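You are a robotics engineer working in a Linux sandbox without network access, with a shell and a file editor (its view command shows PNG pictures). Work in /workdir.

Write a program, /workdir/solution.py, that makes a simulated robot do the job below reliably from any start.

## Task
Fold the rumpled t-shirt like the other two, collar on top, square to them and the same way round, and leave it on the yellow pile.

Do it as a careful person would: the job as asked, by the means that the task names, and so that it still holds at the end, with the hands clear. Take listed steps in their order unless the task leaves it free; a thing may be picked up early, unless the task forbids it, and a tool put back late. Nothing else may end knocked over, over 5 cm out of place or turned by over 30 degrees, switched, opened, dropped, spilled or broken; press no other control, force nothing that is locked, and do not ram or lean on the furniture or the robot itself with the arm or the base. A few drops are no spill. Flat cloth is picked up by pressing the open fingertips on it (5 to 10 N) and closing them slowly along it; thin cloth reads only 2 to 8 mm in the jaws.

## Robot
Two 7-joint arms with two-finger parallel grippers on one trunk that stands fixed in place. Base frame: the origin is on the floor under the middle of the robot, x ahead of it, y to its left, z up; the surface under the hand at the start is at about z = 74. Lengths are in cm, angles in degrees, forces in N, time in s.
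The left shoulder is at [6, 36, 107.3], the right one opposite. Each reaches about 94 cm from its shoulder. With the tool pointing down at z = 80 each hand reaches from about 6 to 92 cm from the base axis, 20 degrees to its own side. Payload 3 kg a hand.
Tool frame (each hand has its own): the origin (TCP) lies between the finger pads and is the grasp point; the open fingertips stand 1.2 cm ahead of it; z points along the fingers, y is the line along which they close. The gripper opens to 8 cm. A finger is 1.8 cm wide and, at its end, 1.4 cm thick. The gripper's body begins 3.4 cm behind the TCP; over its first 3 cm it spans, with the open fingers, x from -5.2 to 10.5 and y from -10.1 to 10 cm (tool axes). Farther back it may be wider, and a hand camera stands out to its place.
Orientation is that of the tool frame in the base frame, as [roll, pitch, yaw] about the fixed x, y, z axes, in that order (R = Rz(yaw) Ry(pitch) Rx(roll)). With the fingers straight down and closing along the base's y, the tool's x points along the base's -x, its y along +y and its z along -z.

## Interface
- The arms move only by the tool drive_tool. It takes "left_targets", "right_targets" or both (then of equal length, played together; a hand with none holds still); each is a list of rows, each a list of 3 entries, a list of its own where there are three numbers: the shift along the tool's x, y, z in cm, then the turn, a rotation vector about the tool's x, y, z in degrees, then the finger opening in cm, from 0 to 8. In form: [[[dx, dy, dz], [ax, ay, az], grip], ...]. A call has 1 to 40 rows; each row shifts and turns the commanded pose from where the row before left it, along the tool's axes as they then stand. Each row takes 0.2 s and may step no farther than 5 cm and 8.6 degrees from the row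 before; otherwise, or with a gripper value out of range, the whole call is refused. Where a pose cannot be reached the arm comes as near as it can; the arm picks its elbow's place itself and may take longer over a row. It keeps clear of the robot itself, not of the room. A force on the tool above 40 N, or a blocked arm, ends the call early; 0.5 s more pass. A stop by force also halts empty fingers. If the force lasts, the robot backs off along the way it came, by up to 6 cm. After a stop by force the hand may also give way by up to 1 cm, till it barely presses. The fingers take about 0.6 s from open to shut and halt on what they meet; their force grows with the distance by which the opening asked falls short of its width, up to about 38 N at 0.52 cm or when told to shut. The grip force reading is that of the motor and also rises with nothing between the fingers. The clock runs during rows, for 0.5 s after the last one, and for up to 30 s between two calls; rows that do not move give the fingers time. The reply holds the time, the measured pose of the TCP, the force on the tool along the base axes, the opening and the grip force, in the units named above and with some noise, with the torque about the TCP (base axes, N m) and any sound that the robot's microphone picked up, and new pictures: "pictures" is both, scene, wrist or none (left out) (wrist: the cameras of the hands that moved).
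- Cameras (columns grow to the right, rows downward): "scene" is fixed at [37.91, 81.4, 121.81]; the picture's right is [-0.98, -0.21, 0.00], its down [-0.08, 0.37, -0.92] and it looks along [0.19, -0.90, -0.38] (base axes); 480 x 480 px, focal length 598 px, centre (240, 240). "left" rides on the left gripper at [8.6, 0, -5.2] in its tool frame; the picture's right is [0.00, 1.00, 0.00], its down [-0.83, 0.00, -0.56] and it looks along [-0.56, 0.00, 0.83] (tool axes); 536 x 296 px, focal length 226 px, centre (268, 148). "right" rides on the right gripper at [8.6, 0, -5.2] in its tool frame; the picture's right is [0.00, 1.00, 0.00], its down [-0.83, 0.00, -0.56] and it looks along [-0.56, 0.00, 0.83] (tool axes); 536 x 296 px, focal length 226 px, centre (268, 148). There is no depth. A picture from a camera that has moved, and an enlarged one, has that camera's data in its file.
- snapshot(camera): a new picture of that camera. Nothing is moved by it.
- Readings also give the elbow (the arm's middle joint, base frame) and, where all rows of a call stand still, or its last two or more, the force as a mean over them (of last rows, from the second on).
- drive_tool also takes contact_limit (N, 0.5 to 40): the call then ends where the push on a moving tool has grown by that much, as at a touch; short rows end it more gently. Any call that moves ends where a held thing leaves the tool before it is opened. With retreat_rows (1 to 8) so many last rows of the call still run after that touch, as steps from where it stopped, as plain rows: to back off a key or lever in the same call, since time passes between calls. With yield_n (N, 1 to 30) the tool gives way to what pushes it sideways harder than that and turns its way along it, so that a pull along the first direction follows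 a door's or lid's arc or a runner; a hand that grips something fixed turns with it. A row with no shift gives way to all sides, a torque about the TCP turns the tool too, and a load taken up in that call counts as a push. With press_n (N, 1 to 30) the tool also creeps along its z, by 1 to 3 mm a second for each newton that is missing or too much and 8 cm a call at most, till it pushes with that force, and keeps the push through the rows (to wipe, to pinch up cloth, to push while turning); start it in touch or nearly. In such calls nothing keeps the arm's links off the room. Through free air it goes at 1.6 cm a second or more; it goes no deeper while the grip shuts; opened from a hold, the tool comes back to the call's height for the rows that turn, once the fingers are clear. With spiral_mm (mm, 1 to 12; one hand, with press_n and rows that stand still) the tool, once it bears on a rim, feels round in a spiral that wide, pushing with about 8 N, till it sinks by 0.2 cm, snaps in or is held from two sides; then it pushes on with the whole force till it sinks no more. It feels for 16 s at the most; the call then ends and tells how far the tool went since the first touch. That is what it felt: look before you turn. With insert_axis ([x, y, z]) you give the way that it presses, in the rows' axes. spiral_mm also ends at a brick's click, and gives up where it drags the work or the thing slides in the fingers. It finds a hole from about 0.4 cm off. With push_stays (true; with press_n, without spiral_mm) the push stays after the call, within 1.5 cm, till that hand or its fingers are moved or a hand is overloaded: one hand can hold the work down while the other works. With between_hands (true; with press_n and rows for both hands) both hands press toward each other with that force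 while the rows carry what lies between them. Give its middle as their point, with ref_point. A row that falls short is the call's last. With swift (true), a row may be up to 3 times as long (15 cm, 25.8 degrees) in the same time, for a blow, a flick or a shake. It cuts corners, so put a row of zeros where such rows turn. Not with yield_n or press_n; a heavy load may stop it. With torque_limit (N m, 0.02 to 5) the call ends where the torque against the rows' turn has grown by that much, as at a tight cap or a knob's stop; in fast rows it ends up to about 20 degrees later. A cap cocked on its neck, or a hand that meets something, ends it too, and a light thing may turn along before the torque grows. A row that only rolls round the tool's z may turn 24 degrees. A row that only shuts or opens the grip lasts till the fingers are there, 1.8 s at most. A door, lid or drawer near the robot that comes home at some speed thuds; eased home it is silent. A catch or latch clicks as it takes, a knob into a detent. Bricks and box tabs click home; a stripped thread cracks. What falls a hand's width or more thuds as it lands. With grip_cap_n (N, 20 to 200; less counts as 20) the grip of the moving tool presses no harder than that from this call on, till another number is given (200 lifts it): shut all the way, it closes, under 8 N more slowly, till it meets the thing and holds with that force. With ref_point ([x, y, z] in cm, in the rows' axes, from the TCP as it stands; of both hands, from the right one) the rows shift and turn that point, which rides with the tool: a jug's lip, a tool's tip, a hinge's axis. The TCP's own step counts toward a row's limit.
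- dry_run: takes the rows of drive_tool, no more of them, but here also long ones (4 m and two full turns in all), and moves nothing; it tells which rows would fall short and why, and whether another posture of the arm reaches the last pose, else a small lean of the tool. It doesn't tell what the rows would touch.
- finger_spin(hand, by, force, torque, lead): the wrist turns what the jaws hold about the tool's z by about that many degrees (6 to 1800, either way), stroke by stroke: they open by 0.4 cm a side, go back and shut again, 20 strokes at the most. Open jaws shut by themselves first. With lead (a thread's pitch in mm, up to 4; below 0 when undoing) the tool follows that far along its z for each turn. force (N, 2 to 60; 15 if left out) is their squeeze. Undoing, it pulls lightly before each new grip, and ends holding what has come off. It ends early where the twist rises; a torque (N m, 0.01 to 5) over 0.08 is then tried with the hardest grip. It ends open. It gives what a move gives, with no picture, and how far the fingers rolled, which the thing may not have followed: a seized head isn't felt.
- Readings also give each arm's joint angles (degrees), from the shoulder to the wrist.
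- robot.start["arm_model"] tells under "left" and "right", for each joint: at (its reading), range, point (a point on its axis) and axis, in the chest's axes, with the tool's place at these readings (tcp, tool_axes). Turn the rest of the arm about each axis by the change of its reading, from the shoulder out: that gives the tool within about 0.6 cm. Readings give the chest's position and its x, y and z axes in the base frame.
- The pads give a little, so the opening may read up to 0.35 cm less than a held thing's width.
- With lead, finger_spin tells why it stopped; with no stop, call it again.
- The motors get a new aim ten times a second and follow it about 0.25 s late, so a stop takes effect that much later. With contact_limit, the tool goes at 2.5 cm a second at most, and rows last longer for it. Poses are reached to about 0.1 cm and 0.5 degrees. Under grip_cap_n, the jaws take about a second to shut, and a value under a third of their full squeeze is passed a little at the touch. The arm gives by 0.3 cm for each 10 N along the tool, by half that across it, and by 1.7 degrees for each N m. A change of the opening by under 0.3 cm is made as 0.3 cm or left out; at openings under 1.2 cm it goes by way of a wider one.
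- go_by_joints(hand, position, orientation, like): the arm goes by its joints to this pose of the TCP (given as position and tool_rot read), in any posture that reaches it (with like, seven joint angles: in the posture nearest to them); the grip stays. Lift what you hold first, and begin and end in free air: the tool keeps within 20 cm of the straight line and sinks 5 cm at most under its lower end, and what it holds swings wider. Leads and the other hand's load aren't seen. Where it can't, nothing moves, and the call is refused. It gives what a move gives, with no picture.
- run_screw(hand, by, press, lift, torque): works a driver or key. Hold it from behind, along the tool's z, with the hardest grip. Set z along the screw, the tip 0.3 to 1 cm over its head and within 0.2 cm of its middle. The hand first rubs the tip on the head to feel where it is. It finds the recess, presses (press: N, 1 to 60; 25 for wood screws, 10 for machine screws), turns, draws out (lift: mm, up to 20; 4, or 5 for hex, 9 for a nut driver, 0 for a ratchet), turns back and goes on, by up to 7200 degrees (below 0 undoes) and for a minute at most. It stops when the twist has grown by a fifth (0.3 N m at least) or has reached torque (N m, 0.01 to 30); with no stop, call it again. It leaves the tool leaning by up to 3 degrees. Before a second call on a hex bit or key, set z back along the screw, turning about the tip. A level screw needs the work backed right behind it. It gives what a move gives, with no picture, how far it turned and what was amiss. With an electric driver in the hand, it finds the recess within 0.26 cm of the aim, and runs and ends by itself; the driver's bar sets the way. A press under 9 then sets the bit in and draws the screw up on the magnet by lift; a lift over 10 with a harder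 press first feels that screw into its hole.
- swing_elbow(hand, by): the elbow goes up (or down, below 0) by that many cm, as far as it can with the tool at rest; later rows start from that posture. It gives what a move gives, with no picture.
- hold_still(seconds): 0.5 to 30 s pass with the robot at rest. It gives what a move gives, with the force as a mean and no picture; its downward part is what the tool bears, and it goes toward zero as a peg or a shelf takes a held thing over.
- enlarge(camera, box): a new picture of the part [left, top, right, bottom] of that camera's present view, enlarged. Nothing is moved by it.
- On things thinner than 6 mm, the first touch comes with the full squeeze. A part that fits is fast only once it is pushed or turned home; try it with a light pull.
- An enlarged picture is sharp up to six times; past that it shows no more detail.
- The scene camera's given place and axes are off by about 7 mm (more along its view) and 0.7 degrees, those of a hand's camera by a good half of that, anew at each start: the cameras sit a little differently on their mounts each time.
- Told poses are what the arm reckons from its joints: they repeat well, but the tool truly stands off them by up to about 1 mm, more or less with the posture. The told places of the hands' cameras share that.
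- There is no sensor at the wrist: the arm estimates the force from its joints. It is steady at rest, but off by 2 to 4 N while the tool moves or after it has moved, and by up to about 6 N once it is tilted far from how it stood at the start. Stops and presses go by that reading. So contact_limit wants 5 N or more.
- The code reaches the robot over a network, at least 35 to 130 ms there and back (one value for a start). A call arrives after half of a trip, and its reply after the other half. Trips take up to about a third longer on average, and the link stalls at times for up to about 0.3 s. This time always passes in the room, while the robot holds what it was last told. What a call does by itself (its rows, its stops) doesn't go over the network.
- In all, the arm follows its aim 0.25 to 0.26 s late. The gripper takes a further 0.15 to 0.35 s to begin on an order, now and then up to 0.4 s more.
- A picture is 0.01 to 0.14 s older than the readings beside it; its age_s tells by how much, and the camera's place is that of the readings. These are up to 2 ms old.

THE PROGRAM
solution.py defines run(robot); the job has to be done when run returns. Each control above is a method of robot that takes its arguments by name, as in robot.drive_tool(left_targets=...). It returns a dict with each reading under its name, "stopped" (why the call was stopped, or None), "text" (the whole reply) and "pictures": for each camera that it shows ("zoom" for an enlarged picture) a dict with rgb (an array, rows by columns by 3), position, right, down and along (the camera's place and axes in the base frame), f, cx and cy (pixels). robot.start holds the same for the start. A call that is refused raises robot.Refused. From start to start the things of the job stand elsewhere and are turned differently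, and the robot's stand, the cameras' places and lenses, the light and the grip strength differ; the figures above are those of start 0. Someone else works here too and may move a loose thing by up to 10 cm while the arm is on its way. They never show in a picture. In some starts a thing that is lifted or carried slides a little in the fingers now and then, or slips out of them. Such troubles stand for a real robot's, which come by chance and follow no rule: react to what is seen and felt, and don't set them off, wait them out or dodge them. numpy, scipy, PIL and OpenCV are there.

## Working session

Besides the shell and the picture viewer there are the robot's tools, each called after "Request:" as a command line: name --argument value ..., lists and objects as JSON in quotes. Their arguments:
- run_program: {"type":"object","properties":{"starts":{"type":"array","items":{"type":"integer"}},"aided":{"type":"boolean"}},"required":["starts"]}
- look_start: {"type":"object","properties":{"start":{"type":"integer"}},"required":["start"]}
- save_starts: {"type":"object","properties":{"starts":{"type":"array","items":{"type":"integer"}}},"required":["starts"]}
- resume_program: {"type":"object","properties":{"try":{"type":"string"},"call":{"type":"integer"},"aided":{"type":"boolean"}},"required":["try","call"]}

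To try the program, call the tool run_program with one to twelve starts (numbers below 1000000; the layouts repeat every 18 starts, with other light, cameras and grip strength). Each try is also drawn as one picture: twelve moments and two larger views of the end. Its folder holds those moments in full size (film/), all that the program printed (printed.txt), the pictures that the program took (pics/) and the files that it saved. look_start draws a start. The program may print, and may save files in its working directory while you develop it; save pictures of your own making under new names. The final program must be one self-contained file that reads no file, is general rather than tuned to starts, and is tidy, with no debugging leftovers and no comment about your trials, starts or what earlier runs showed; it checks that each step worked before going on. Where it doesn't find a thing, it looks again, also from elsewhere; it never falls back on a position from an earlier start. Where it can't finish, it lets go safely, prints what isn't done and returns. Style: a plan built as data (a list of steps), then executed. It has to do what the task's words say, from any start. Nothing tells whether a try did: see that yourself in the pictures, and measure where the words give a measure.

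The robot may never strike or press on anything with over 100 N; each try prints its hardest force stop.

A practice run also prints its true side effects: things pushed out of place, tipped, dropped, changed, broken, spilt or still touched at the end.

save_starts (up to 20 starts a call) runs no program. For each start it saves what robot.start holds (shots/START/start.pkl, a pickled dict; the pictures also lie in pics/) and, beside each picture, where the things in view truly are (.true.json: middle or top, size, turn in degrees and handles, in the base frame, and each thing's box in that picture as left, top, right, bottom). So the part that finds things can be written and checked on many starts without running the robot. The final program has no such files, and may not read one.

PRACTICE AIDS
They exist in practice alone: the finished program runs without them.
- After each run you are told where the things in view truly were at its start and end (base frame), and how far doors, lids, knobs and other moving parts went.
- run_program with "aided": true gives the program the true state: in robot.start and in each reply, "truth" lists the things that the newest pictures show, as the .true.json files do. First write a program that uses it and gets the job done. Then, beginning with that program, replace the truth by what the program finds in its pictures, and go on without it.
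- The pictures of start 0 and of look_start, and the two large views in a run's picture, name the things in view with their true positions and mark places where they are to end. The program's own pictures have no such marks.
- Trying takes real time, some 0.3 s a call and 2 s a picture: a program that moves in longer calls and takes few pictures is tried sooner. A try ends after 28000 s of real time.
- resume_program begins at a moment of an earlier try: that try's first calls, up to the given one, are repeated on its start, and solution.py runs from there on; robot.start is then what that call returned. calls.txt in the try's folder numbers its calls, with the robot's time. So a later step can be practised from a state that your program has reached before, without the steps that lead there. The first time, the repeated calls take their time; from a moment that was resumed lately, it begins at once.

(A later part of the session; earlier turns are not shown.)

```bash
cd /workdir && cat dev/st.sh && dev/st.sh 032 'STEP|SETBACK|Trace|Error|first fold|measure|ready|end ' | cut -c1-220
```

```text
#!/bin/bash
# story of each start in a batch
for d in $(ls -d /workdir/runs/$1_start* | sort -V); do echo "== ${d##*/}"; grep -E "${2:-^(PAR|SETBACK|lay |flat\?|Traceback|first fold|measure|length|taut|SHOW.*end|.*Error)|!!}" $d/log.txt | grep -v "arm can: row 1'" | sed -E 's/array//g; s/np.float64//g; s/([0-9]\.[0-9])[0-9]+/\1/g; s/; the commanded pose is now the measured one//' | sed -E "s/\{'left'.*turn/ turn/; s/stopped in row/row/; s/ hand out of reach, approached as far as the arm can/ OOR/" | cut -c1-${W:-150}; done
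== 032_start0
STEP find the shirt and the pile #0 0.0
STEP spread the shirt #5 5.0
STEP lay it flat, face down #42 72.0
SETBACK #45 Undone('the shirt offers no good hold')
STEP find the shirt and the pile #48 80.9
STEP spread the shirt #53 86.3
STEP lay it flat, face down #81 140.4
ready? [-1.1  0. ] 0.7 neck [([40.9, -1.8])]
ready? [-0.5 -0.3] -0.7 neck [([41.2, -2.5])]
STEP fold one side in #124 216.3
STEP check that fold #139 240.6
first fold [ 0.5  0.7  0.8  0.6  0.6  0.5  0.5  0.3  0.2  0.  -0.1] other side -15.3
STEP fold the other side in #142 250.3
STEP check the width #157 276.6
measure -2.5 [44.2 19.5] width 18.9 sides [-0.2 -0.5] [1.5 0.3]
STEP fold it in half #159 280.8
STEP check the size #169 300.0
measure -2.4 [22.4 19.6] width 18.9 sides [-0.1 -0.4] [0.1 0.5]
STEP have the pile within reach #171 303.1
STEP lay the shirt on the pile #173 306.2
STEP check how it lies #187 330.9
== 032_start1
STEP find the shirt and the pile #0 0.0
STEP spread the shirt #5 5.0
STEP lay it flat, face down #43 68.9
ready? [1.  1.8] 3.0 neck [([42.7, -0.2])]
STEP fold one side in #59 95.0
STEP check that fold #74 118.4
first fold [-0.5 -0.2 -0.2 -0.3 -0.2 -0.4 -0.5 -0.7 -0.7 -0.6 -0.8] other side -15.3
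STEP fold the other side in #77 125.5
STEP check the width #92 151.8
measure 4.0 [44.4 19. ] width 18.0 sides [-0.2 -1.1] [0.5 0.7]
STEP fold it in half #95 159.0
STEP check the size #105 176.2
measure 2.4 [22.9 19.3] width 18.9 sides [-0.2 -0.2] [0.2 0.2]
STEP have the pile within reach #109 182.2
STEP lay the shirt on the pile #111 185.2
STEP check how it lies #125 207.2
SHOW #129 end left, near, right, near [1.  0.2 0.9 0.7] [([5.5, 1.7]), ([5.5, 1.8])] [4.4 0.2]
STEP have the pile in its place #130 213.1
== 032_start2
STEP find the shirt and the pile #0 0.0
STEP spread the shirt #5 5.0
STEP lay it flat, face down #44 70.5
ready? [ 1.2 -0.6] -5.5 neck [([42.1, -1.3])]
ready? [-1.1  1.1] 0.9 neck [([42.1, -0.4])]
STEP fold one side in #87 144.3
STEP check that fold #102 167.8
first fold [ 0.4  0.4  0.1  0.1 -0.2 -0.2 -0.3 -0.5 -0.6 -0.7 -0.7] other side -15.3
STEP fold the other side in #105 174.9
STEP check the width #120 203.4
measure 4.2 [43.1 18.7] width 17.5 sides [-0.5 -1. ] [0.3 0.6]
STEP fold it in half #122 207.0
STEP check the size #132 225.4
measure 5.1 [21.3 19.2] width 18.2 sides [-0.3 -0.2] [0.3 0.5]
STEP have the pile within reach #135 231.5
STEP lay the shirt on the pile #137 234.7
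STEP check how it lies #151 259.7
SHOW #155 end left, near, right, near [ 1.1  0.4 -0.6  0.9] [([4.3, 1.4]), ([4. , 0.9])] [4.4 0. ]
STEP have the pile in its place #156 265.8
== 032_start3
STEP find the shirt and the pile #0 0.0
STEP spread the shirt #5 5.0
STEP lay it flat, face down #44 70.9
SETBACK #46 Undone('the shirt offers no good hold')
STEP find the shirt and the pile #49 77.5
STEP spread the shirt #53 80.6
   !! #60 ['row 10 (left hand): the force on the tool passed its limit at 40 N (the readings are from after the stop)']
SETBACK #60 Setback('a move did not arrive: row 10 (left hand): the force on the tool passed its limit at 40 N (the readings are from after the stop)'
   !! #61 ['left OOR: row 2 (row 2: the arm is stretched; short by 0.8 cm and 0.0 degrees)', 'row 2 (left hand): the arm was blocked (hand on somethin
   !! #63 ['row 1 (left hand): the arm was blocked (hand on something outside)']
STEP spread the shirt #64 100.3
SETBACK #66 Undone('the shirt is not in view')
STEP find the shirt and the pile #69 105.9
STEP spread the shirt #79 114.4
SETBACK #82 Setback('the right hand does not hold the shirt')
STEP spread the shirt #86 128.4
SETBACK #89 Setback('the right hand does not hold the shirt')
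STEP spread the shirt #93 140.6
   !! #96 ['row 5 (right hand): the force on the tool passed its limit at 40 N (the readings are from after the stop)']
SETBACK #96 Setback('a move did not arrive: row 5 (right hand): the force on the tool passed its limit at 40 N (the readings are from after the stop)'
== 032_start5
STEP find the shirt and the pile #0 0.0
STEP spread the shirt #5 5.0
STEP lay it flat, face down #42 68.0
ready? [ 2.3 -1.7] -4.3 neck [([43.5, -0.5])]
ready? [1.1 2. ] 5.3 neck [([43., -3.])]
ready? [-22.4  19.1] 89.3 neck [([41.5, -0.9])]
ready? [ 0.2 -2.4] -1.7 neck [([42.4, -0.2])]
STEP fold one side in #109 185.6
STEP check that fold #124 213.5
first fold [ 1.3  1.2  1.1  1.   0.9  0.7  0.5  0.3  0.2  0.1 -0. ] other side -15.3
STEP fold the other side in #127 222.1
STEP check the width #142 247.8
measure -5.9 [45.1 18.9] width 17.5 sides [-0.5 -2. ] [1.5 0.7]
STEP fold it in half #144 251.4
STEP check the size #154 270.7
measure -5.1 [24.4 18.7] width 18.1 sides [-0.1 -0.6] [0.2 0.3]
STEP have the pile within reach #156 273.4
STEP lay the shirt on the pile #158 276.4
SETBACK #169 Setback('a move did not arrive: out of reach')
   !! #170 ['row 4 (left hand): the held thing left the tool']
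   !! #171 ['right OOR: row 6 (row 6: the arm would meet the other arm; short by 0.9 cm and 0.0 degrees)', 'row 7 (left hand): the force on the tool p
STEP check the size #176 307.2
measure -14.7 [23.6 16.4] width 8.9 sides [-3.1 -6.5] [2.1 3.9]
SETBACK #179 Undone('the sides are not folded straight')
STEP find the shirt and the pile #182 316.9
== 032_start7
STEP find the shirt and the pile #0 0.0
STEP spread the shirt #5 4.5
STEP lay it flat, face down #44 68.2
ready? [0.8 0.6] 0.3 neck [([42.2,  0.8])]
STEP fold one side in #61 95.3
STEP check that fold #76 118.4
first fold [-0.6 -0.6 -0.4 -0.4 -0.4 -0.5 -0.5 -0.5 -0.7 -0.7 -0.5] other side -15.7
STEP fold the other side in #80 127.6
STEP check the width #95 152.6
measure 1.5 [44.  18.3] width 17.8 sides [-0.2 -0.3] [0.2 0.2]
STEP fold it in half #97 156.1
STEP check the size #107 174.2
measure 1.4 [22.  18.4] width 18.0 sides [-0.2 -0.2] [0.4 0.2]
STEP have the pile within reach #110 178.1
STEP lay the shirt on the pile #112 181.0
SETBACK #124 Setback('a move did not arrive: out of reach')
   !! #125 ['row 4 (left hand): the held thing left the tool']
STEP check the size #130 206.6
measure 23.6 [19.9  3.1] width 2.5 sides [-0.3 -0. ] [0.7 0. ]
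SETBACK #132 Undone('the sides are not folded straight')
STEP find the shirt and the pile #135 211.9
== 032_start8
STEP find the shirt and the pile #0 0.0
STEP spread the shirt #5 4.3
STEP lay it flat, face down #43 66.6
SETBACK #46 Undone('the shirt offers no good hold')
STEP find the shirt and the pile #49 74.2
STEP spread the shirt #53 77.9
STEP lay it flat, face down #90 141.6
SETBACK #93 Undone('the shirt offers no good hold')
STEP find the shirt and the pile #96 150.8
STEP spread the shirt #100 155.3
STEP lay it flat, face down #138 219.6
== 032_start9
STEP find the shirt and the pile #0 0.0
STEP spread the shirt #5 3.8
STEP lay it flat, face down #45 69.1
ready? [ 0.1 -0.8] 1.0 neck [([43. , -2.8])]
ready? [-1.1  1.8] 3.8 neck [([40.8, -2. ])]
ready? [-1.  -0.5] -2.5 neck [([40.9, -1.2])]
SETBACK #116 Undone('the shirt offers no good hold')
STEP find the shirt and the pile #119 193.5
== 032_start10
STEP find the shirt and the pile #0 0.0
STEP spread the shirt #5 4.2
STEP lay it flat, face down #32 51.5
SETBACK #35 Undone('the shirt offers no good hold')
STEP find the shirt and the pile #38 59.5
STEP spread the shirt #44 64.5
STEP lay it flat, face down #82 128.6
SETBACK #85 Undone('the shirt offers no good hold')
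STEP find the shirt and the pile #88 136.9
STEP spread the shirt #94 143.0
STEP lay it flat, face down #123 196.2
== 032_start11
STEP find the shirt and the pile #0 0.0
STEP spread the shirt #5 4.0
STEP lay it flat, face down #32 48.4
ready? [-0.3 -0.4] -0.0 neck [([40.2, -0.7])]
STEP fold one side in #59 96.8
STEP check that fold #74 121.0
first fold [ 0.2  0.4  0.2  0.  -0.2 -0.4 -0.6 -0.8 -0.9 -1.1 -1.5] other side -15.5
STEP fold the other side in #77 129.6
STEP check the width #92 157.0
measure 2.2 [38.9 18. ] width 17.2 sides [-0.5 -0.5] [0.7 0.2]
STEP fold it in half #94 160.8
STEP check the size #104 182.2
measure 0.9 [17.7 18.2] width 17.6 sides [-0.1 -0.1] [0.1 0.4]
STEP have the pile within reach #106 185.2
STEP lay the shirt on the pile #109 189.8
STEP check how it lies #122 211.2
SHOW #126 end left, near, right, near [1.3 1.6 0.5 1.9] [([5.2, 0.8]), ([ 5.5, -0.4])] [4.6 0. ]
STEP have the pile in its place #127 215.5
== 032_start13
STEP find the shirt and the pile #0 0.0
STEP spread the shirt #9 8.3
STEP lay it flat, face down #46 69.0
ready? [0.4 0.7] 2.6 neck [([43.5, -2.1])]
ready? [1.4 0.9] 6.4 neck [([42.9, -0.3])]
STEP fold one side in #98 174.0
STEP check that fold #113 198.4
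first fold [-0.8 -0.2  0.2  0.4  0.6  0.8  0.9  1.   0.9  1.   0.9] other side -15.2
STEP fold the other side in #116 206.1
STEP check the width #131 233.8
measure 11.4 [45.1 18.6] width 18.2 sides [-0.2 -0.2] [1.7 0.1]
STEP fold it in half #133 238.2
SETBACK #133 Undone('the shirt lies out of reach')
STEP find the shirt and the pile #136 242.2
== 032_start15
STEP find the shirt and the pile #0 0.0
STEP spread the shirt #5 4.7
STEP lay it flat, face down #45 80.4
ready? [ 0.3 -2.4] 0.7 neck [([42.2,  0.4])]
ready? [-1.1 -1.5] -2.4 neck [([40. ,  0.9])]
SETBACK #78 Undone('the shirt offers no good hold')
STEP find the shirt and the pile #81 140.5
STEP spread the shirt #86 145.3
STEP lay it flat, face down #125 210.7
```

```bash
cd /workdir && sed -n 268,378p src/c_job.py
```

```text
            self.middle = sight.points.mean(0)
            inner = sight.grid.xy[sight.depths > min(3.5, sight.depths.max() - 0.3)]
            point, height = inner[np.argmin(np.linalg.norm(inner - shoulder(hand)[:2], axis=1))], 4.0
        self.pinch({hand: (point, bearing(point - shoulder(hand)[:2]))}, height)
        if self.pile_distance(point) < 15:
            self.arms.go(**{hand: carrying(hand, point, bearing(point - shoulder(hand)[:2]), 30)})
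        return hand

    def take_lowest_point(self, holder):
        """Hangs the shirt from one hand, lays its lowest part out and pinches the end of that; returns its length."""
        arms, picker, side = self.arms, OTHER[holder], SIDE[holder]
        spot = vec(max(self.near + 13, 46), self.spot(17))
        top = vec(max(self.near + 9, 46), spot[1] + 6 * side, TABLE + 53)
        facing = tool(-90 * side)
        watch = (vec(spot[0] - 4, spot[1] - 38 * side, TABLE + 24), tool(80 * side, 28), OPEN)
        rise = vec(arms.position(holder)[:2] * 0.6 + top[:2] * 0.4, max(TABLE + 24, arms.position(holder)[2]))
        arms.go(speed=40.0, spin=90.0, **{holder: [(rise,), (top, reaching(holder, top, facing))],
                                          picker: [(watch[0], None, OPEN), watch]})
        self.middle = spot
        arms.call("hold_still", seconds=0.5)
        self.check_hold(holder)
        length = hanging_length(arms.look(picker), arms.position(holder))
        log("length", length)  #D
        touch = vec(spot, TABLE + length + 0.5)
        end = touch + vec(0, 29 * side, -min(24, length - 5))
        over = (vec(spot[0], spot[1] - 8 * side, TABLE + 20), tool(90 * side), OPEN)
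        arms.go(spin=60.0, **{holder: [(touch, reaching(holder, touch, facing)), (end, facing)], picker: [(None,), over]})
        self.check_hold(holder)
        sight = self.shirt_in(arms.look(picker), around=spot + vec(0, 6 * side), radius=22)
        log("LOW #%d" % _N[0])  #D
        tip, inward = tip_of(sight.grid, sight.mask, vec(0, -side))
        self.pinch({picker: (tip + 2.7 * inward, 90 * side + np.clip(wrap(bearing(inward) - 90 * side), -35, 35))})
        return length

    def lay_out(self, span, drop=30):
        """Holds the shirt taut between the hands and draws it on to the table."""
        arms = self.arms
        middle = self.spot(span / 2 + 3)
        last = min(self.near + drop + 6, 78)

        def both(*stations):
            return {h: [carrying(h, vec(x, middle + SIDE[h] * gap / 2), -90 * SIDE[h], height) for x, height, gap in stations]
                    for h in HANDS}

        x = np.mean([arms.position(h)[0] for h in HANDS])
        arms.go(spin=60.0, **both((min(x, self.near + 22), drop - 5, span - 10), (max(last - drop - 4, 40), drop + 4, span)))
        self.check_hold(*HANDS)
        arms.go(**both((max(last - drop - 4, 36), drop - 3, span), (last - 6, 4, span), (last, 1.5, span - 1)))
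        self.middle = vec(last - 14, middle)
        self.check_hold(*HANDS)
        self.let_go(*HANDS)

    # ---- laying the shirt flat

    def lay_flat(self):
        """Lays the shirt out anew from the best holds that it offers, till it lies face down with the hem ahead."""
        by_hem_in_a_row = 0
        for _ in range(7):
            sight = self.overview()
            hem = find_hem(sight)
            face_up = hem and is_face_up(sight, hem)
            log("shape hem", hem and hem.frame.origin, hem and hem.frame.angle, "up", face_up)  #D
            if face_up is False and self.lies_ready(sight, hem):
                return
            if self.arms.state["clock"] > PAR["until"]: raise Undone("time")  #D
            holds, turn = choose_holds(sight, hem if by_hem_in_a_row < 2 else None, face_up)
            by_hem_in_a_row = by_hem_in_a_row + 1 if holds.up[0] < 0 else 0
            self.lay(holds, turn)
        raise Undone("the shirt does not lie flat")

    def lies_ready(self, sight, hem):
        flat = fit_shape(sight, [vec(hem.frame.origin, hem.frame.angle)])
        self.shirt, self.sight = flat.frame, sight
        log("ready?", flat.frame.origin - self.bench.origin, wrap(flat.frame.angle - 180), "neck", [self.shirt.local(t["neck"][:2]) for t in self.arms.state.get("truth") or [] if "neck" in t])  #D
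        return (abs(wrap(flat.frame.angle - 180)) < 12 and norm(flat.frame.origin - self.bench.origin) < 6
                and is_flat(sight, flat))

    def laying_frame(self, holds, turn):
        """Where to lay the shirt: origin at its trailing end, x the way it is drawn.  If it is to lie crosswise,
        one end comes in front of the robot, where either hand can take either corner."""
        x = max(self.near + 18, 48)
        if turn and self.away > 0:
            return Frame((x, max(self.free[0] + 6, -8)), 90)
        if turn:
            return Frame((x, min(self.free[1] - 6, 8)), -90)
        if holds.up[0] < 0:
            return Frame(self.bench.world((PATTERN[:, 0].max(), 0)), 0)
        if holds.up[0] > 0:
            return Frame((max(self.near + 5, 39), self.bench.origin[1]), 0)
        ends = np.sort(PATTERN[:, 0] * holds.sideways[0])[[0, -1]]
        y = np.clip(-6 * holds.sideways[0], self.free[0] + 4 - ends[0], self.free[1] - 4 - ends[1])
        return Frame((x - PATTERN[:, 1].max(), y), 0)

    def lay(self, holds, turn):
        """Hangs the shirt from two holds and draws it on to the table, ahead or, after a quarter turn, sideways."""
        arms, up, frame = self.arms, holds.up, self.laying_frame(holds, turn)
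        log("lay", up, holds.points, holds.places, holds.yaws, "turn", holds.turn, "to", frame.origin, frame.angle)  #D
        beside = {h: holds.points[h] @ holds.sideways + 1.5 * SIDE[h] for h in HANDS}
        if up[0] < 0:
            self.pinch_edges({h: (holds.places[h] - HEM_HOLD[0] * holds.ways[h], holds.ways[h], holds.yaws[h]) for h in HANDS}, 2.8, corner=True)
            self.tighten(*HANDS)
            beside = {h: SIDE[h] * min(HEM_HOLD[1] + 0.8, (beside["left"] - beside["right"]) / 2 + 1.0) for h in HANDS}
        else:
            self.pinch({h: (holds.places[h], holds.yaws[h]) for h in HANDS})
        facing = turn * np.copysign(90, holds.turn)
        mirror = np.sign(heading(facing + 90) @ frame.axes[1])
        drops = {h: (HEM_HOLD if up[0] < 0 else holds.points[h]) @ up - (PATTERN @ up).min() - 1.6 for h in HANDS}
        tracks = [(drops[h] + along, mirror * beside[h]) for h in HANDS for along in range(-12, 5, 2)]
        while self.pile_distance(frame.world(tracks)).min() < 5:
            frame.origin[1] += 0.5 * self.away
```

```bash
cd /workdir && cat src/a_motion.py src/b_vision.py
```

```text
"""Fold a rumpled t-shirt and lay it on the pile of folded ones.  Lengths in cm, angles in degrees."""
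import itertools

import cv2
import numpy as np
from scipy import ndimage, optimize
from scipy.spatial.transform import Rotation

HANDS = ("left", "right")
SIDE = {"left": 1, "right": -1}
OTHER = {"left": "right", "right": "left"}
TABLE = 74.0        # height of the table top
FINGERTIP = 1.22    # from the grasp point to the ends of the fingers
OPEN = 8.0
HELD = 0.08         # jaws that read more than this have cloth between them
ARM_LENGTH = 71.0   # shoulder to wrist, with the elbow still a little bent
ARM_FOLDED = 26.0   # the same with the elbow nearly shut


class Setback(Exception):
    """A step did not work out and is to be tried again."""


class Undone(Setback):
    """The shirt does not lie as a step needs it, so earlier steps are to be repeated."""


# ---------------------------------------------------------------- geometry

def vec(*values):
    return np.hstack(values).astype(float)


def norm(v):
    return float(np.linalg.norm(v))


def unit(v):
    return np.asarray(v, float) / max(norm(v), 1e-9)


def heading(angle):
    return vec(np.cos(np.radians(angle)), np.sin(np.radians(angle)))


def bearing(v):
    return float(np.degrees(np.arctan2(v[1], v[0])))


def across(v):
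    return vec(-v[1], v[0])


def wrap(angle):
    return (angle + 180) % 360 - 180


class Frame:
    """Plane coordinates: along a direction, and to the left of it."""

    def __init__(self, origin, angle):
        self.origin, self.angle = vec(origin), angle
        self.axes = np.array([heading(angle), heading(angle + 90)])

    def world(self, points):
        return self.origin + np.asarray(points, float) @ self.axes

    def local(self, points):
        return (np.asarray(points, float) - self.origin) @ self.axes.T


def about_z(angle):
    return Rotation.from_euler("z", angle, degrees=True)


def tool(yaw=0.0, tilt=0.0, roll=0.0):
    """Fingers down, camera looking toward yaw; tilt swings the fingers that way, roll to the left of it."""
    return Rotation.from_euler("ZYX", [yaw, -tilt, roll], degrees=True) * Rotation.from_euler("y", 180, degrees=True)


def shoulder(hand):
    return vec(6, 36 * SIDE[hand], 107.3)


def stretch(hand, position, rotation):
    """Distance from the shoulder to the wrist at a pose of the tool."""
    axis = rotation.apply([0, 0, 1])
    arm = position - 20.7 * axis - shoulder(hand)
    along = arm @ axis
    return float(np.hypot(along, norm(arm - along * axis) - 8.8))


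def yaw_of(hand, position, rotation):
    """The yaw of a pose, counted the way round that the wrist can turn."""
    middle = easy_yaw(hand, position)
    return middle + wrap(bearing(rotation.apply([0, 1, 0])) - 90 - middle)


def easy_yaw(hand, position):
    """The yaw at which the wrist is in the middle of its range."""
    return bearing(position[:2] - shoulder(hand)[:2]) - 45 * SIDE[hand]


def reaching(hand, position, rotation):
    """The rotation, leant away from the shoulder or toward it as far as it takes to reach the position."""
    axis = vec(-across(unit(position[:2] - shoulder(hand)[:2])), 0)
    for lean in np.arange(0, 62, 2) * np.sign(stretch(hand, position, rotation) - ARM_FOLDED):
        leant = Rotation.from_rotvec(axis * lean, degrees=True) * rotation
        if ARM_FOLDED <= stretch(hand, position, leant) <= ARM_LENGTH:
            break
    return leant


def fingers_at(point, height, rotation):
    """The pose that has the ends of the fingers at that height over a point of the table."""
    return vec(point, TABLE + height) - rotation.apply([0, 0, FINGERTIP]), rotation


def carrying(hand, point, yaw, height, lean=(0, 0)):
    """A pose for moving held cloth; the fingers lean so many degrees along x and y, and more if the reach needs it."""
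    rotation = Rotation.from_rotvec(-vec(across(lean), 0), degrees=True) * tool(yaw)
    return fingers_at(point, height, reaching(hand, vec(point, TABLE + max(height, 6) + FINGERTIP), rotation))


def pinching(hand, point, yaw, least=0):
    """The rotation for a pinch, which keeps the ends of both fingers level, and by how much it falls short."""
    away = heading(yaw) @ (point - shoulder(hand)[:2]) > 0
    for tilt in range(least, 25, 3) if away else range(least, -34, -3):
        rotation = tool(yaw, tilt)
        short = stretch(hand, *fingers_at(point, 0, rotation)) - ARM_LENGTH
        if short < 0:
            break
    return rotation, short if abs(wrap(yaw - easy_yaw(hand, point))) < 155 else 99.0


# ---------------------------------------------------------------- arms

class Arms:
    """Moves the hands through way points (position, rotation, opening); None keeps a value."""

    def __init__(self, robot):
        self.robot = robot
        self.state = dict(robot.start)
        self.opening = {h: 0.0 if self.width(h) < 1.5 else min(OPEN, round(self.width(h), 1)) for h in HANDS}

    def position(self, hand):
        return vec(self.state[hand + "_position"])

    def rotation(self, hand):
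        return Rotation.from_euler("xyz", self.state[hand + "_tool_rot"], degrees=True)

    def width(self, hand):
        return self.state[hand + "_grip_width"]

    def holds(self, hand):
        return HELD < self.width(hand) < 3.0

    def call(self, control, **arguments):
        try:
            reply = getattr(self.robot, control)(**arguments)
        except self.robot.Refused as refusal:
            raise Setback(f"{control} was refused: {refusal}")
        self.state.update(reply)
        return reply

    def move(self, speed=24.0, spin=42.0, options=None, **paths):
        """Plays paths of equally many way points together; returns why the move stopped, if it did."""
        paths = {h: p if isinstance(p, list) else [p] for h, p in paths.items()}
        now = {h: (self.position(h), self.rotation(h), self.opening[h]) for h in paths}
        rows = {h: [] for h in paths}
        for points in zip(*paths.values()):
            goal = {}
            for h, point in zip(paths, points):
                point = tuple(point) + (None,) * (3 - len(point))
                goal[h] = tuple(old if new is None else new for old, new in zip(now[h], point))
            swing = {h: yaw_of(h, *goal[h][:2]) - yaw_of(h, *now[h][:2]) for h in paths}
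            rest = {h: (now[h][1].inv() * about_z(-swing[h]) * goal[h][1]).as_rotvec(degrees=True) for h in paths}
            seconds = max(max(norm(goal[h][0] - now[h][0]) / speed, (abs(swing[h]) + norm(rest[h])) / spin) for h in paths)
            count = max(1, int(np.ceil(seconds / 0.2 - 1e-6)))
            for h in paths:
                frames = [about_z(swing[h] * t) * now[h][1] * Rotation.from_rotvec(rest[h] * t, degrees=True)
                          for t in np.linspace(0, 1, count + 1)]
                for frame, following in zip(frames, frames[1:]):
                    shift = frame.inv().apply(goal[h][0] - now[h][0]) / count
                    turn = (frame.inv() * following).as_rotvec(degrees=True)
                    rows[h].append([shift.tolist(), turn.tolist(), float(goal[h][2])])
            now = goal
        options = dict(options or {})
        if speed > 24.9 or spin > 42.9:
            options["swift"] = True
        for h in paths:
            self.opening[h] = now[h][2]
        for first in range(0, len(next(iter(rows.values()))), 40):
            reply = self.call("drive_tool", **{h + "_targets": rows[h][first:first + 40] for h in rows}, **options)
            if reply["stopped"]:
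                return reply["stopped"]
        if "press_n" not in options and any(norm(self.position(h) - now[h][0]) > 2.0 for h in paths):
            return "out of reach"
        return None

    def go(self, **arguments):
        """A move that has to arrive."""
        stopped = self.move(**arguments)
        if stopped:
            raise Setback("a move did not arrive: " + stopped)

    def travel(self, **paths):
        """A quick move through free air; arms that get in each other's way take turns."""
        stopped = self.move(speed=50.0, spin=100.0, **paths)
        waiting = list(paths) * 2 if stopped and "force" not in stopped else []
        while waiting and stopped:
            hand = waiting.pop(0)
            goal = paths[hand][-1] if isinstance(paths[hand], list) else paths[hand]
            if not self.move(speed=24.0, spin=42.0, **{hand: goal}):
                paths.pop(hand)
                waiting = [h for h in waiting if h != hand]
                stopped = stopped if paths else None
        if stopped:
            raise Setback("a move did not arrive: " + stopped)

    def swivel(self, hand):
        """How far the elbow has wandered sideways; an arm that stretches from there may run into a joint's end."""
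        _, lift, twist = np.radians(self.state[hand + "_joint angles"][:3])
        return abs(32 * np.sin(lift) * np.sin(twist))

    def raise_elbows(self):
        for hand in HANDS:
            if self.swivel(hand) > 5:
                self.call("swing_elbow", hand=hand, by=15)

    def unwind(self):
        """Brings empty hands' arms back to an easy posture."""
        for hand in HANDS:
            if self.swivel(hand) > 3 or abs(self.state[hand + "_joint angles"][2]) > 30:
                like = [SIDE[hand] * bearing((self.position(hand) - shoulder(hand)) * (1, -1, 1)), 0, 0, 110, 0, 80, 20]
                self.call("go_by_joints", hand=hand, position=list(self.state[hand + "_position"]),
                          orientation=list(self.state[hand + "_tool_rot"]), like=like)

    def look(self, hand):
        return View(self.call("snapshot", camera=hand)["pictures"][hand])


# ---------------------------------------------------------------- pictures

class Grid:
    """A map of a horizontal rectangle; its rows run along x, its columns along y."""

    def __init__(self, low, high, cell=0.2):
        self.low, self.cell = vec(low), cell
        axes = [np.arange(a, b, cell) for a, b in zip(low, high)]
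        self.xy = np.stack(np.meshgrid(*axes, indexing="ij"), -1)
        self.shape = self.xy.shape[:2]

    def index(self, points):
        return (np.asarray(points) - self.low) / self.cell

    def fill(self, polygon):
        mask = np.zeros(self.shape, np.uint8)
        cv2.fillPoly(mask, [np.round(self.index(polygon)[:, ::-1] * 16).astype(np.int32)], 1, shift=4)
        return mask > 0

    def sample(self, image, points):
        return ndimage.map_coordinates(image, np.moveaxis(self.index(points), -1, 0), order=1, mode="nearest")

    def depth(self, mask):
        """Signed distance from the outline of a mask, positive inside."""
        inside = ndimage.distance_transform_edt(mask)
        outside = ndimage.distance_transform_edt(~mask)
        return np.where(mask, inside - 0.5, 0.5 - outside) * self.cell

    def blobs(self, mask, least=15.0):
        """Connected parts of a mask, the largest first."""
        labels, count = ndimage.label(mask)
        areas = np.bincount(labels.ravel())[1:] * self.cell ** 2
        return [labels == i + 1 for i in np.argsort(-areas) if areas[i] >= least]

    def outline(self, mask):
        contours, _ = cv2.findContours(mask.astype(np.uint8), cv2.RETR_EXTERNAL, cv2.CHAIN_APPROX_NONE)
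        return max(contours, key=len)[:, 0, ::-1] * self.cell + self.low


class View:
    """A picture of a hand's camera."""

    def __init__(self, picture):
        self.rgb = np.asarray(picture["rgb"], np.float32)
        self.origin = vec(picture["position"])
        self.axes = np.array([picture["right"], picture["down"], picture["along"]], float)
        self.focal = picture["f"]
        self.centre = vec(picture["cx"], picture["cy"]) - 0.5

    def project(self, points):
        local = (points - self.origin) @ self.axes.T
        return local[..., :2] / np.maximum(local[..., 2:], 1e-3) * self.focal + self.centre

    def rectify(self, places, height):
        """The colours of an array of places at that height, and which of them the open fingers leave in view."""
        pixels = self.project(np.dstack([places, np.full(places.shape[:2], height)])).astype(np.float32)
        rgb = cv2.remap(self.rgb, pixels[..., 0], pixels[..., 1], cv2.INTER_LINEAR, borderMode=cv2.BORDER_REPLICATE)
        right, down = np.moveaxis((pixels - self.centre) / self.focal, -1, 0)
        seen = np.all((pixels >= 1) & (pixels <= vec(self.rgb.shape[1::-1]) - 2), -1)
        return rgb, seen & ~((down > 0.27) & (np.abs(right) > 0.33) & (np.abs(right) < 0.1 + 1.8 * down))


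class Sight:
    """The shirt on a map of the table; cells that are hidden or off the table may be cloth or not."""

    def __init__(self, grid, rgb, mask, seen):
        self.grid, self.rgb, self.mask, self.seen = grid, rgb, mask, seen
        self.points = grid.xy[mask]
        self.depths = grid.depth(mask)
        self.room = grid.depth(mask | ~seen)
        self.clearance = grid.depth(seen)
        outline = grid.outline(mask)
        self.outline = outline[self.in_view(outline)]

    def in_view(self, points):
        return self.grid.sample(self.clearance, points) > 0.7

    def depth(self, points):
        return self.grid.sample(self.depths, np.atleast_2d(points))


def yellowness(rgb):
    """How much blue is lacking; shade hardly changes it."""
    smooth = cv2.GaussianBlur(rgb, (0, 0), 0.7) + 4
    return np.log(smooth[..., 1] / smooth[..., 2])


def cloth_mask(rgb, valid):
    """Yellow cloth with the paint spots on it, told from the bare table by its colour."""
    score = yellowness(rgb)
    if valid.sum() < 100:
        return np.zeros_like(valid)
    bare = np.percentile(score[valid], 12)
    strong = valid & (score > bare + 0.4)
    if strong.sum() < 30:
        return np.zeros_like(valid)
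    plain = valid & (score < bare + 0.2)
    mask = valid & (score > np.median(score[plain]) * 0.58 + np.median(score[strong]) * 0.42)
    return ndimage.binary_opening(ndimage.binary_fill_holes(mask), iterations=1)


def table_edges(views):
    """The table's near, right and left edge, as the strongest straight steps in brightness."""
    grid = Grid((16, -125), (80, 95), 0.4)
    steps = []
    for view in views:
        rgb, seen = view.rectify(grid.xy, TABLE)
        light = cv2.GaussianBlur(np.log(rgb.mean(2) + 8), (0, 0), 1.0)
        cloth = yellowness(rgb) > np.median(yellowness(rgb)[seen]) + 0.35
        seen = ndimage.binary_erosion(seen, iterations=4) & (grid.depth(cloth) < -3.5)
        steps.append([np.where(seen, np.clip(g, -0.03, 0.03), np.nan) for g in np.gradient(light)])

    def profile(axis, span):
        stack = np.concatenate([np.compress(span, s[axis], 1 - axis) for s in steps], 1 - axis)
        count = np.isfinite(stack).sum(1 - axis)
        return np.nansum(stack, 1 - axis) / np.maximum(count, 30), count

    xs, ys = grid.xy[:, 0, 0], grid.xy[0, :, 1]
    near = xs[np.argmax(profile(0, np.abs(ys + 15) < 60)[0] * (xs > 21))]
    rise, count = profile(1, (xs > near + 2) & (xs < near + 26))
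    inside = ys[np.argmax(ndimage.uniform_filter1d(np.nansum([s[0][np.abs(xs - near) < 0.7].sum(0) for s in steps], 0), 200))]
    edges = []
    for side in (-1, 1):
        fall = -side * rise * (side * (ys - inside) > 15)
        found = np.flatnonzero(fall > 0.016)
        if len(found):
            first = ys[found][np.argmin(np.abs(ys[found] - inside))]
            edges.append(ys[np.argmax(fall * (np.abs(ys - first) < 1.5))])
        else:
            edges.append(side * np.max(side * ys[count > 15]))
    return near, edges[0], edges[1]


def rectangle(points):
    """The least rectangle round points: a frame in its middle, with x along its length and ahead, and its size."""
    middle, (a, b), angle = cv2.minAreaRect(np.float32(points))
    return Frame(middle, wrap(2 * (angle if a > b else angle + 90)) / 2), vec(max(a, b), min(a, b))


def corners(size):
    return np.array([[1, 1], [-1, 1], [-1, -1], [1, -1]]) * size / 2


def tip_of(grid, mask, direction):
    """The outermost point of a mask in a direction, and the way from there into the cloth."""
    points = grid.xy[mask]
    reach = points @ direction
    tip = points[np.argmax(reach)]
    tip = points[(reach > reach.max() - 0.3) & (np.linalg.norm(points - tip, axis=1) < 1.5)].mean(0)
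    return tip, unit(points[np.linalg.norm(points - tip, axis=1) < 4.5].mean(0) - tip)


def edge_near(view, point, way, height=0.4):
    """Where the cloth begins on the line through a point, in a close view."""
    steps, offsets = np.meshgrid(np.arange(-3.5, 5.05, 0.1), np.arange(-0.7, 0.75, 0.1))
    places = point + steps[..., None] * way + offsets[..., None] * across(way)
    score = np.median(yellowness(view.rectify(places, TABLE + height)[0]), 0)
    bare, cloth = np.percentile(score[:30], 15), np.percentile(score[-45:], 85)
    if cloth - bare < 0.25:
        raise Setback("the edge of the shirt is not where it was")
    inside = score > (cloth + bare) / 2
    return point + way * steps[0, np.argmin(np.cumsum(inside - 0.5))]


def hanging_length(view, grip):
    """How far the cloth hangs below a grip, seen from the side."""
    sideways = vec(across(unit(grip[:2] - view.origin[:2])), 0)
    drops, shifts = np.meshgrid(np.arange(5, grip[2] - TABLE + 3, 0.25), np.arange(-14, 14, 0.25), indexing="ij")
    pixels = np.float32(view.project(grip + shifts[..., None] * sideways - drops[..., None] * vec(0, 0, 1)))
    rgb = cv2.remap(view.rgb, pixels[..., 0], pixels[..., 1], cv2.INTER_LINEAR)
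    labels, count = ndimage.label(cloth_mask(rgb, rgb.sum(2) > 0))
    if not count:
        raise Setback("the shirt does not hang from the hand")
    return float(drops[labels == 1 + np.argmax(np.bincount(labels.ravel())[1:])].max())


def find_collar(view, frame, height):
    """The lowest point of the seam round a neck at the far end of a frame, in that frame; None if there is no such seam."""
    grid = Grid((-18, -16), (18, 16), 0.15)
    rgb, seen = view.rectify(frame.world(grid.xy), TABLE + height)
    light = np.log(rgb[..., :2].mean(2) + 8)
    dark = np.clip((cv2.GaussianBlur(light, (0, 0), 4) - cv2.GaussianBlur(light, (0, 0), 1.2)) / 0.02, -1, 1)
    dark *= grid.depth(cloth_mask(rgb, seen)) > 0.7
    lows = Grid((-1, -6), (9, 6), 0.15).xy.reshape(-1, 1, 2)
    arc = vec(1, 0) - np.array([heading(angle) for angle in np.linspace(-65, 65, 40)])
    scores = np.max([grid.sample(dark, lows + radius * arc).mean(1) for radius in np.arange(4.6, 7.1, 0.3)], 0)
    log("collar", scores.max(), lows[np.argmax(scores), 0])  #D
    return lows[np.argmax(scores), 0] if scores.max() > 0.68 else None
```

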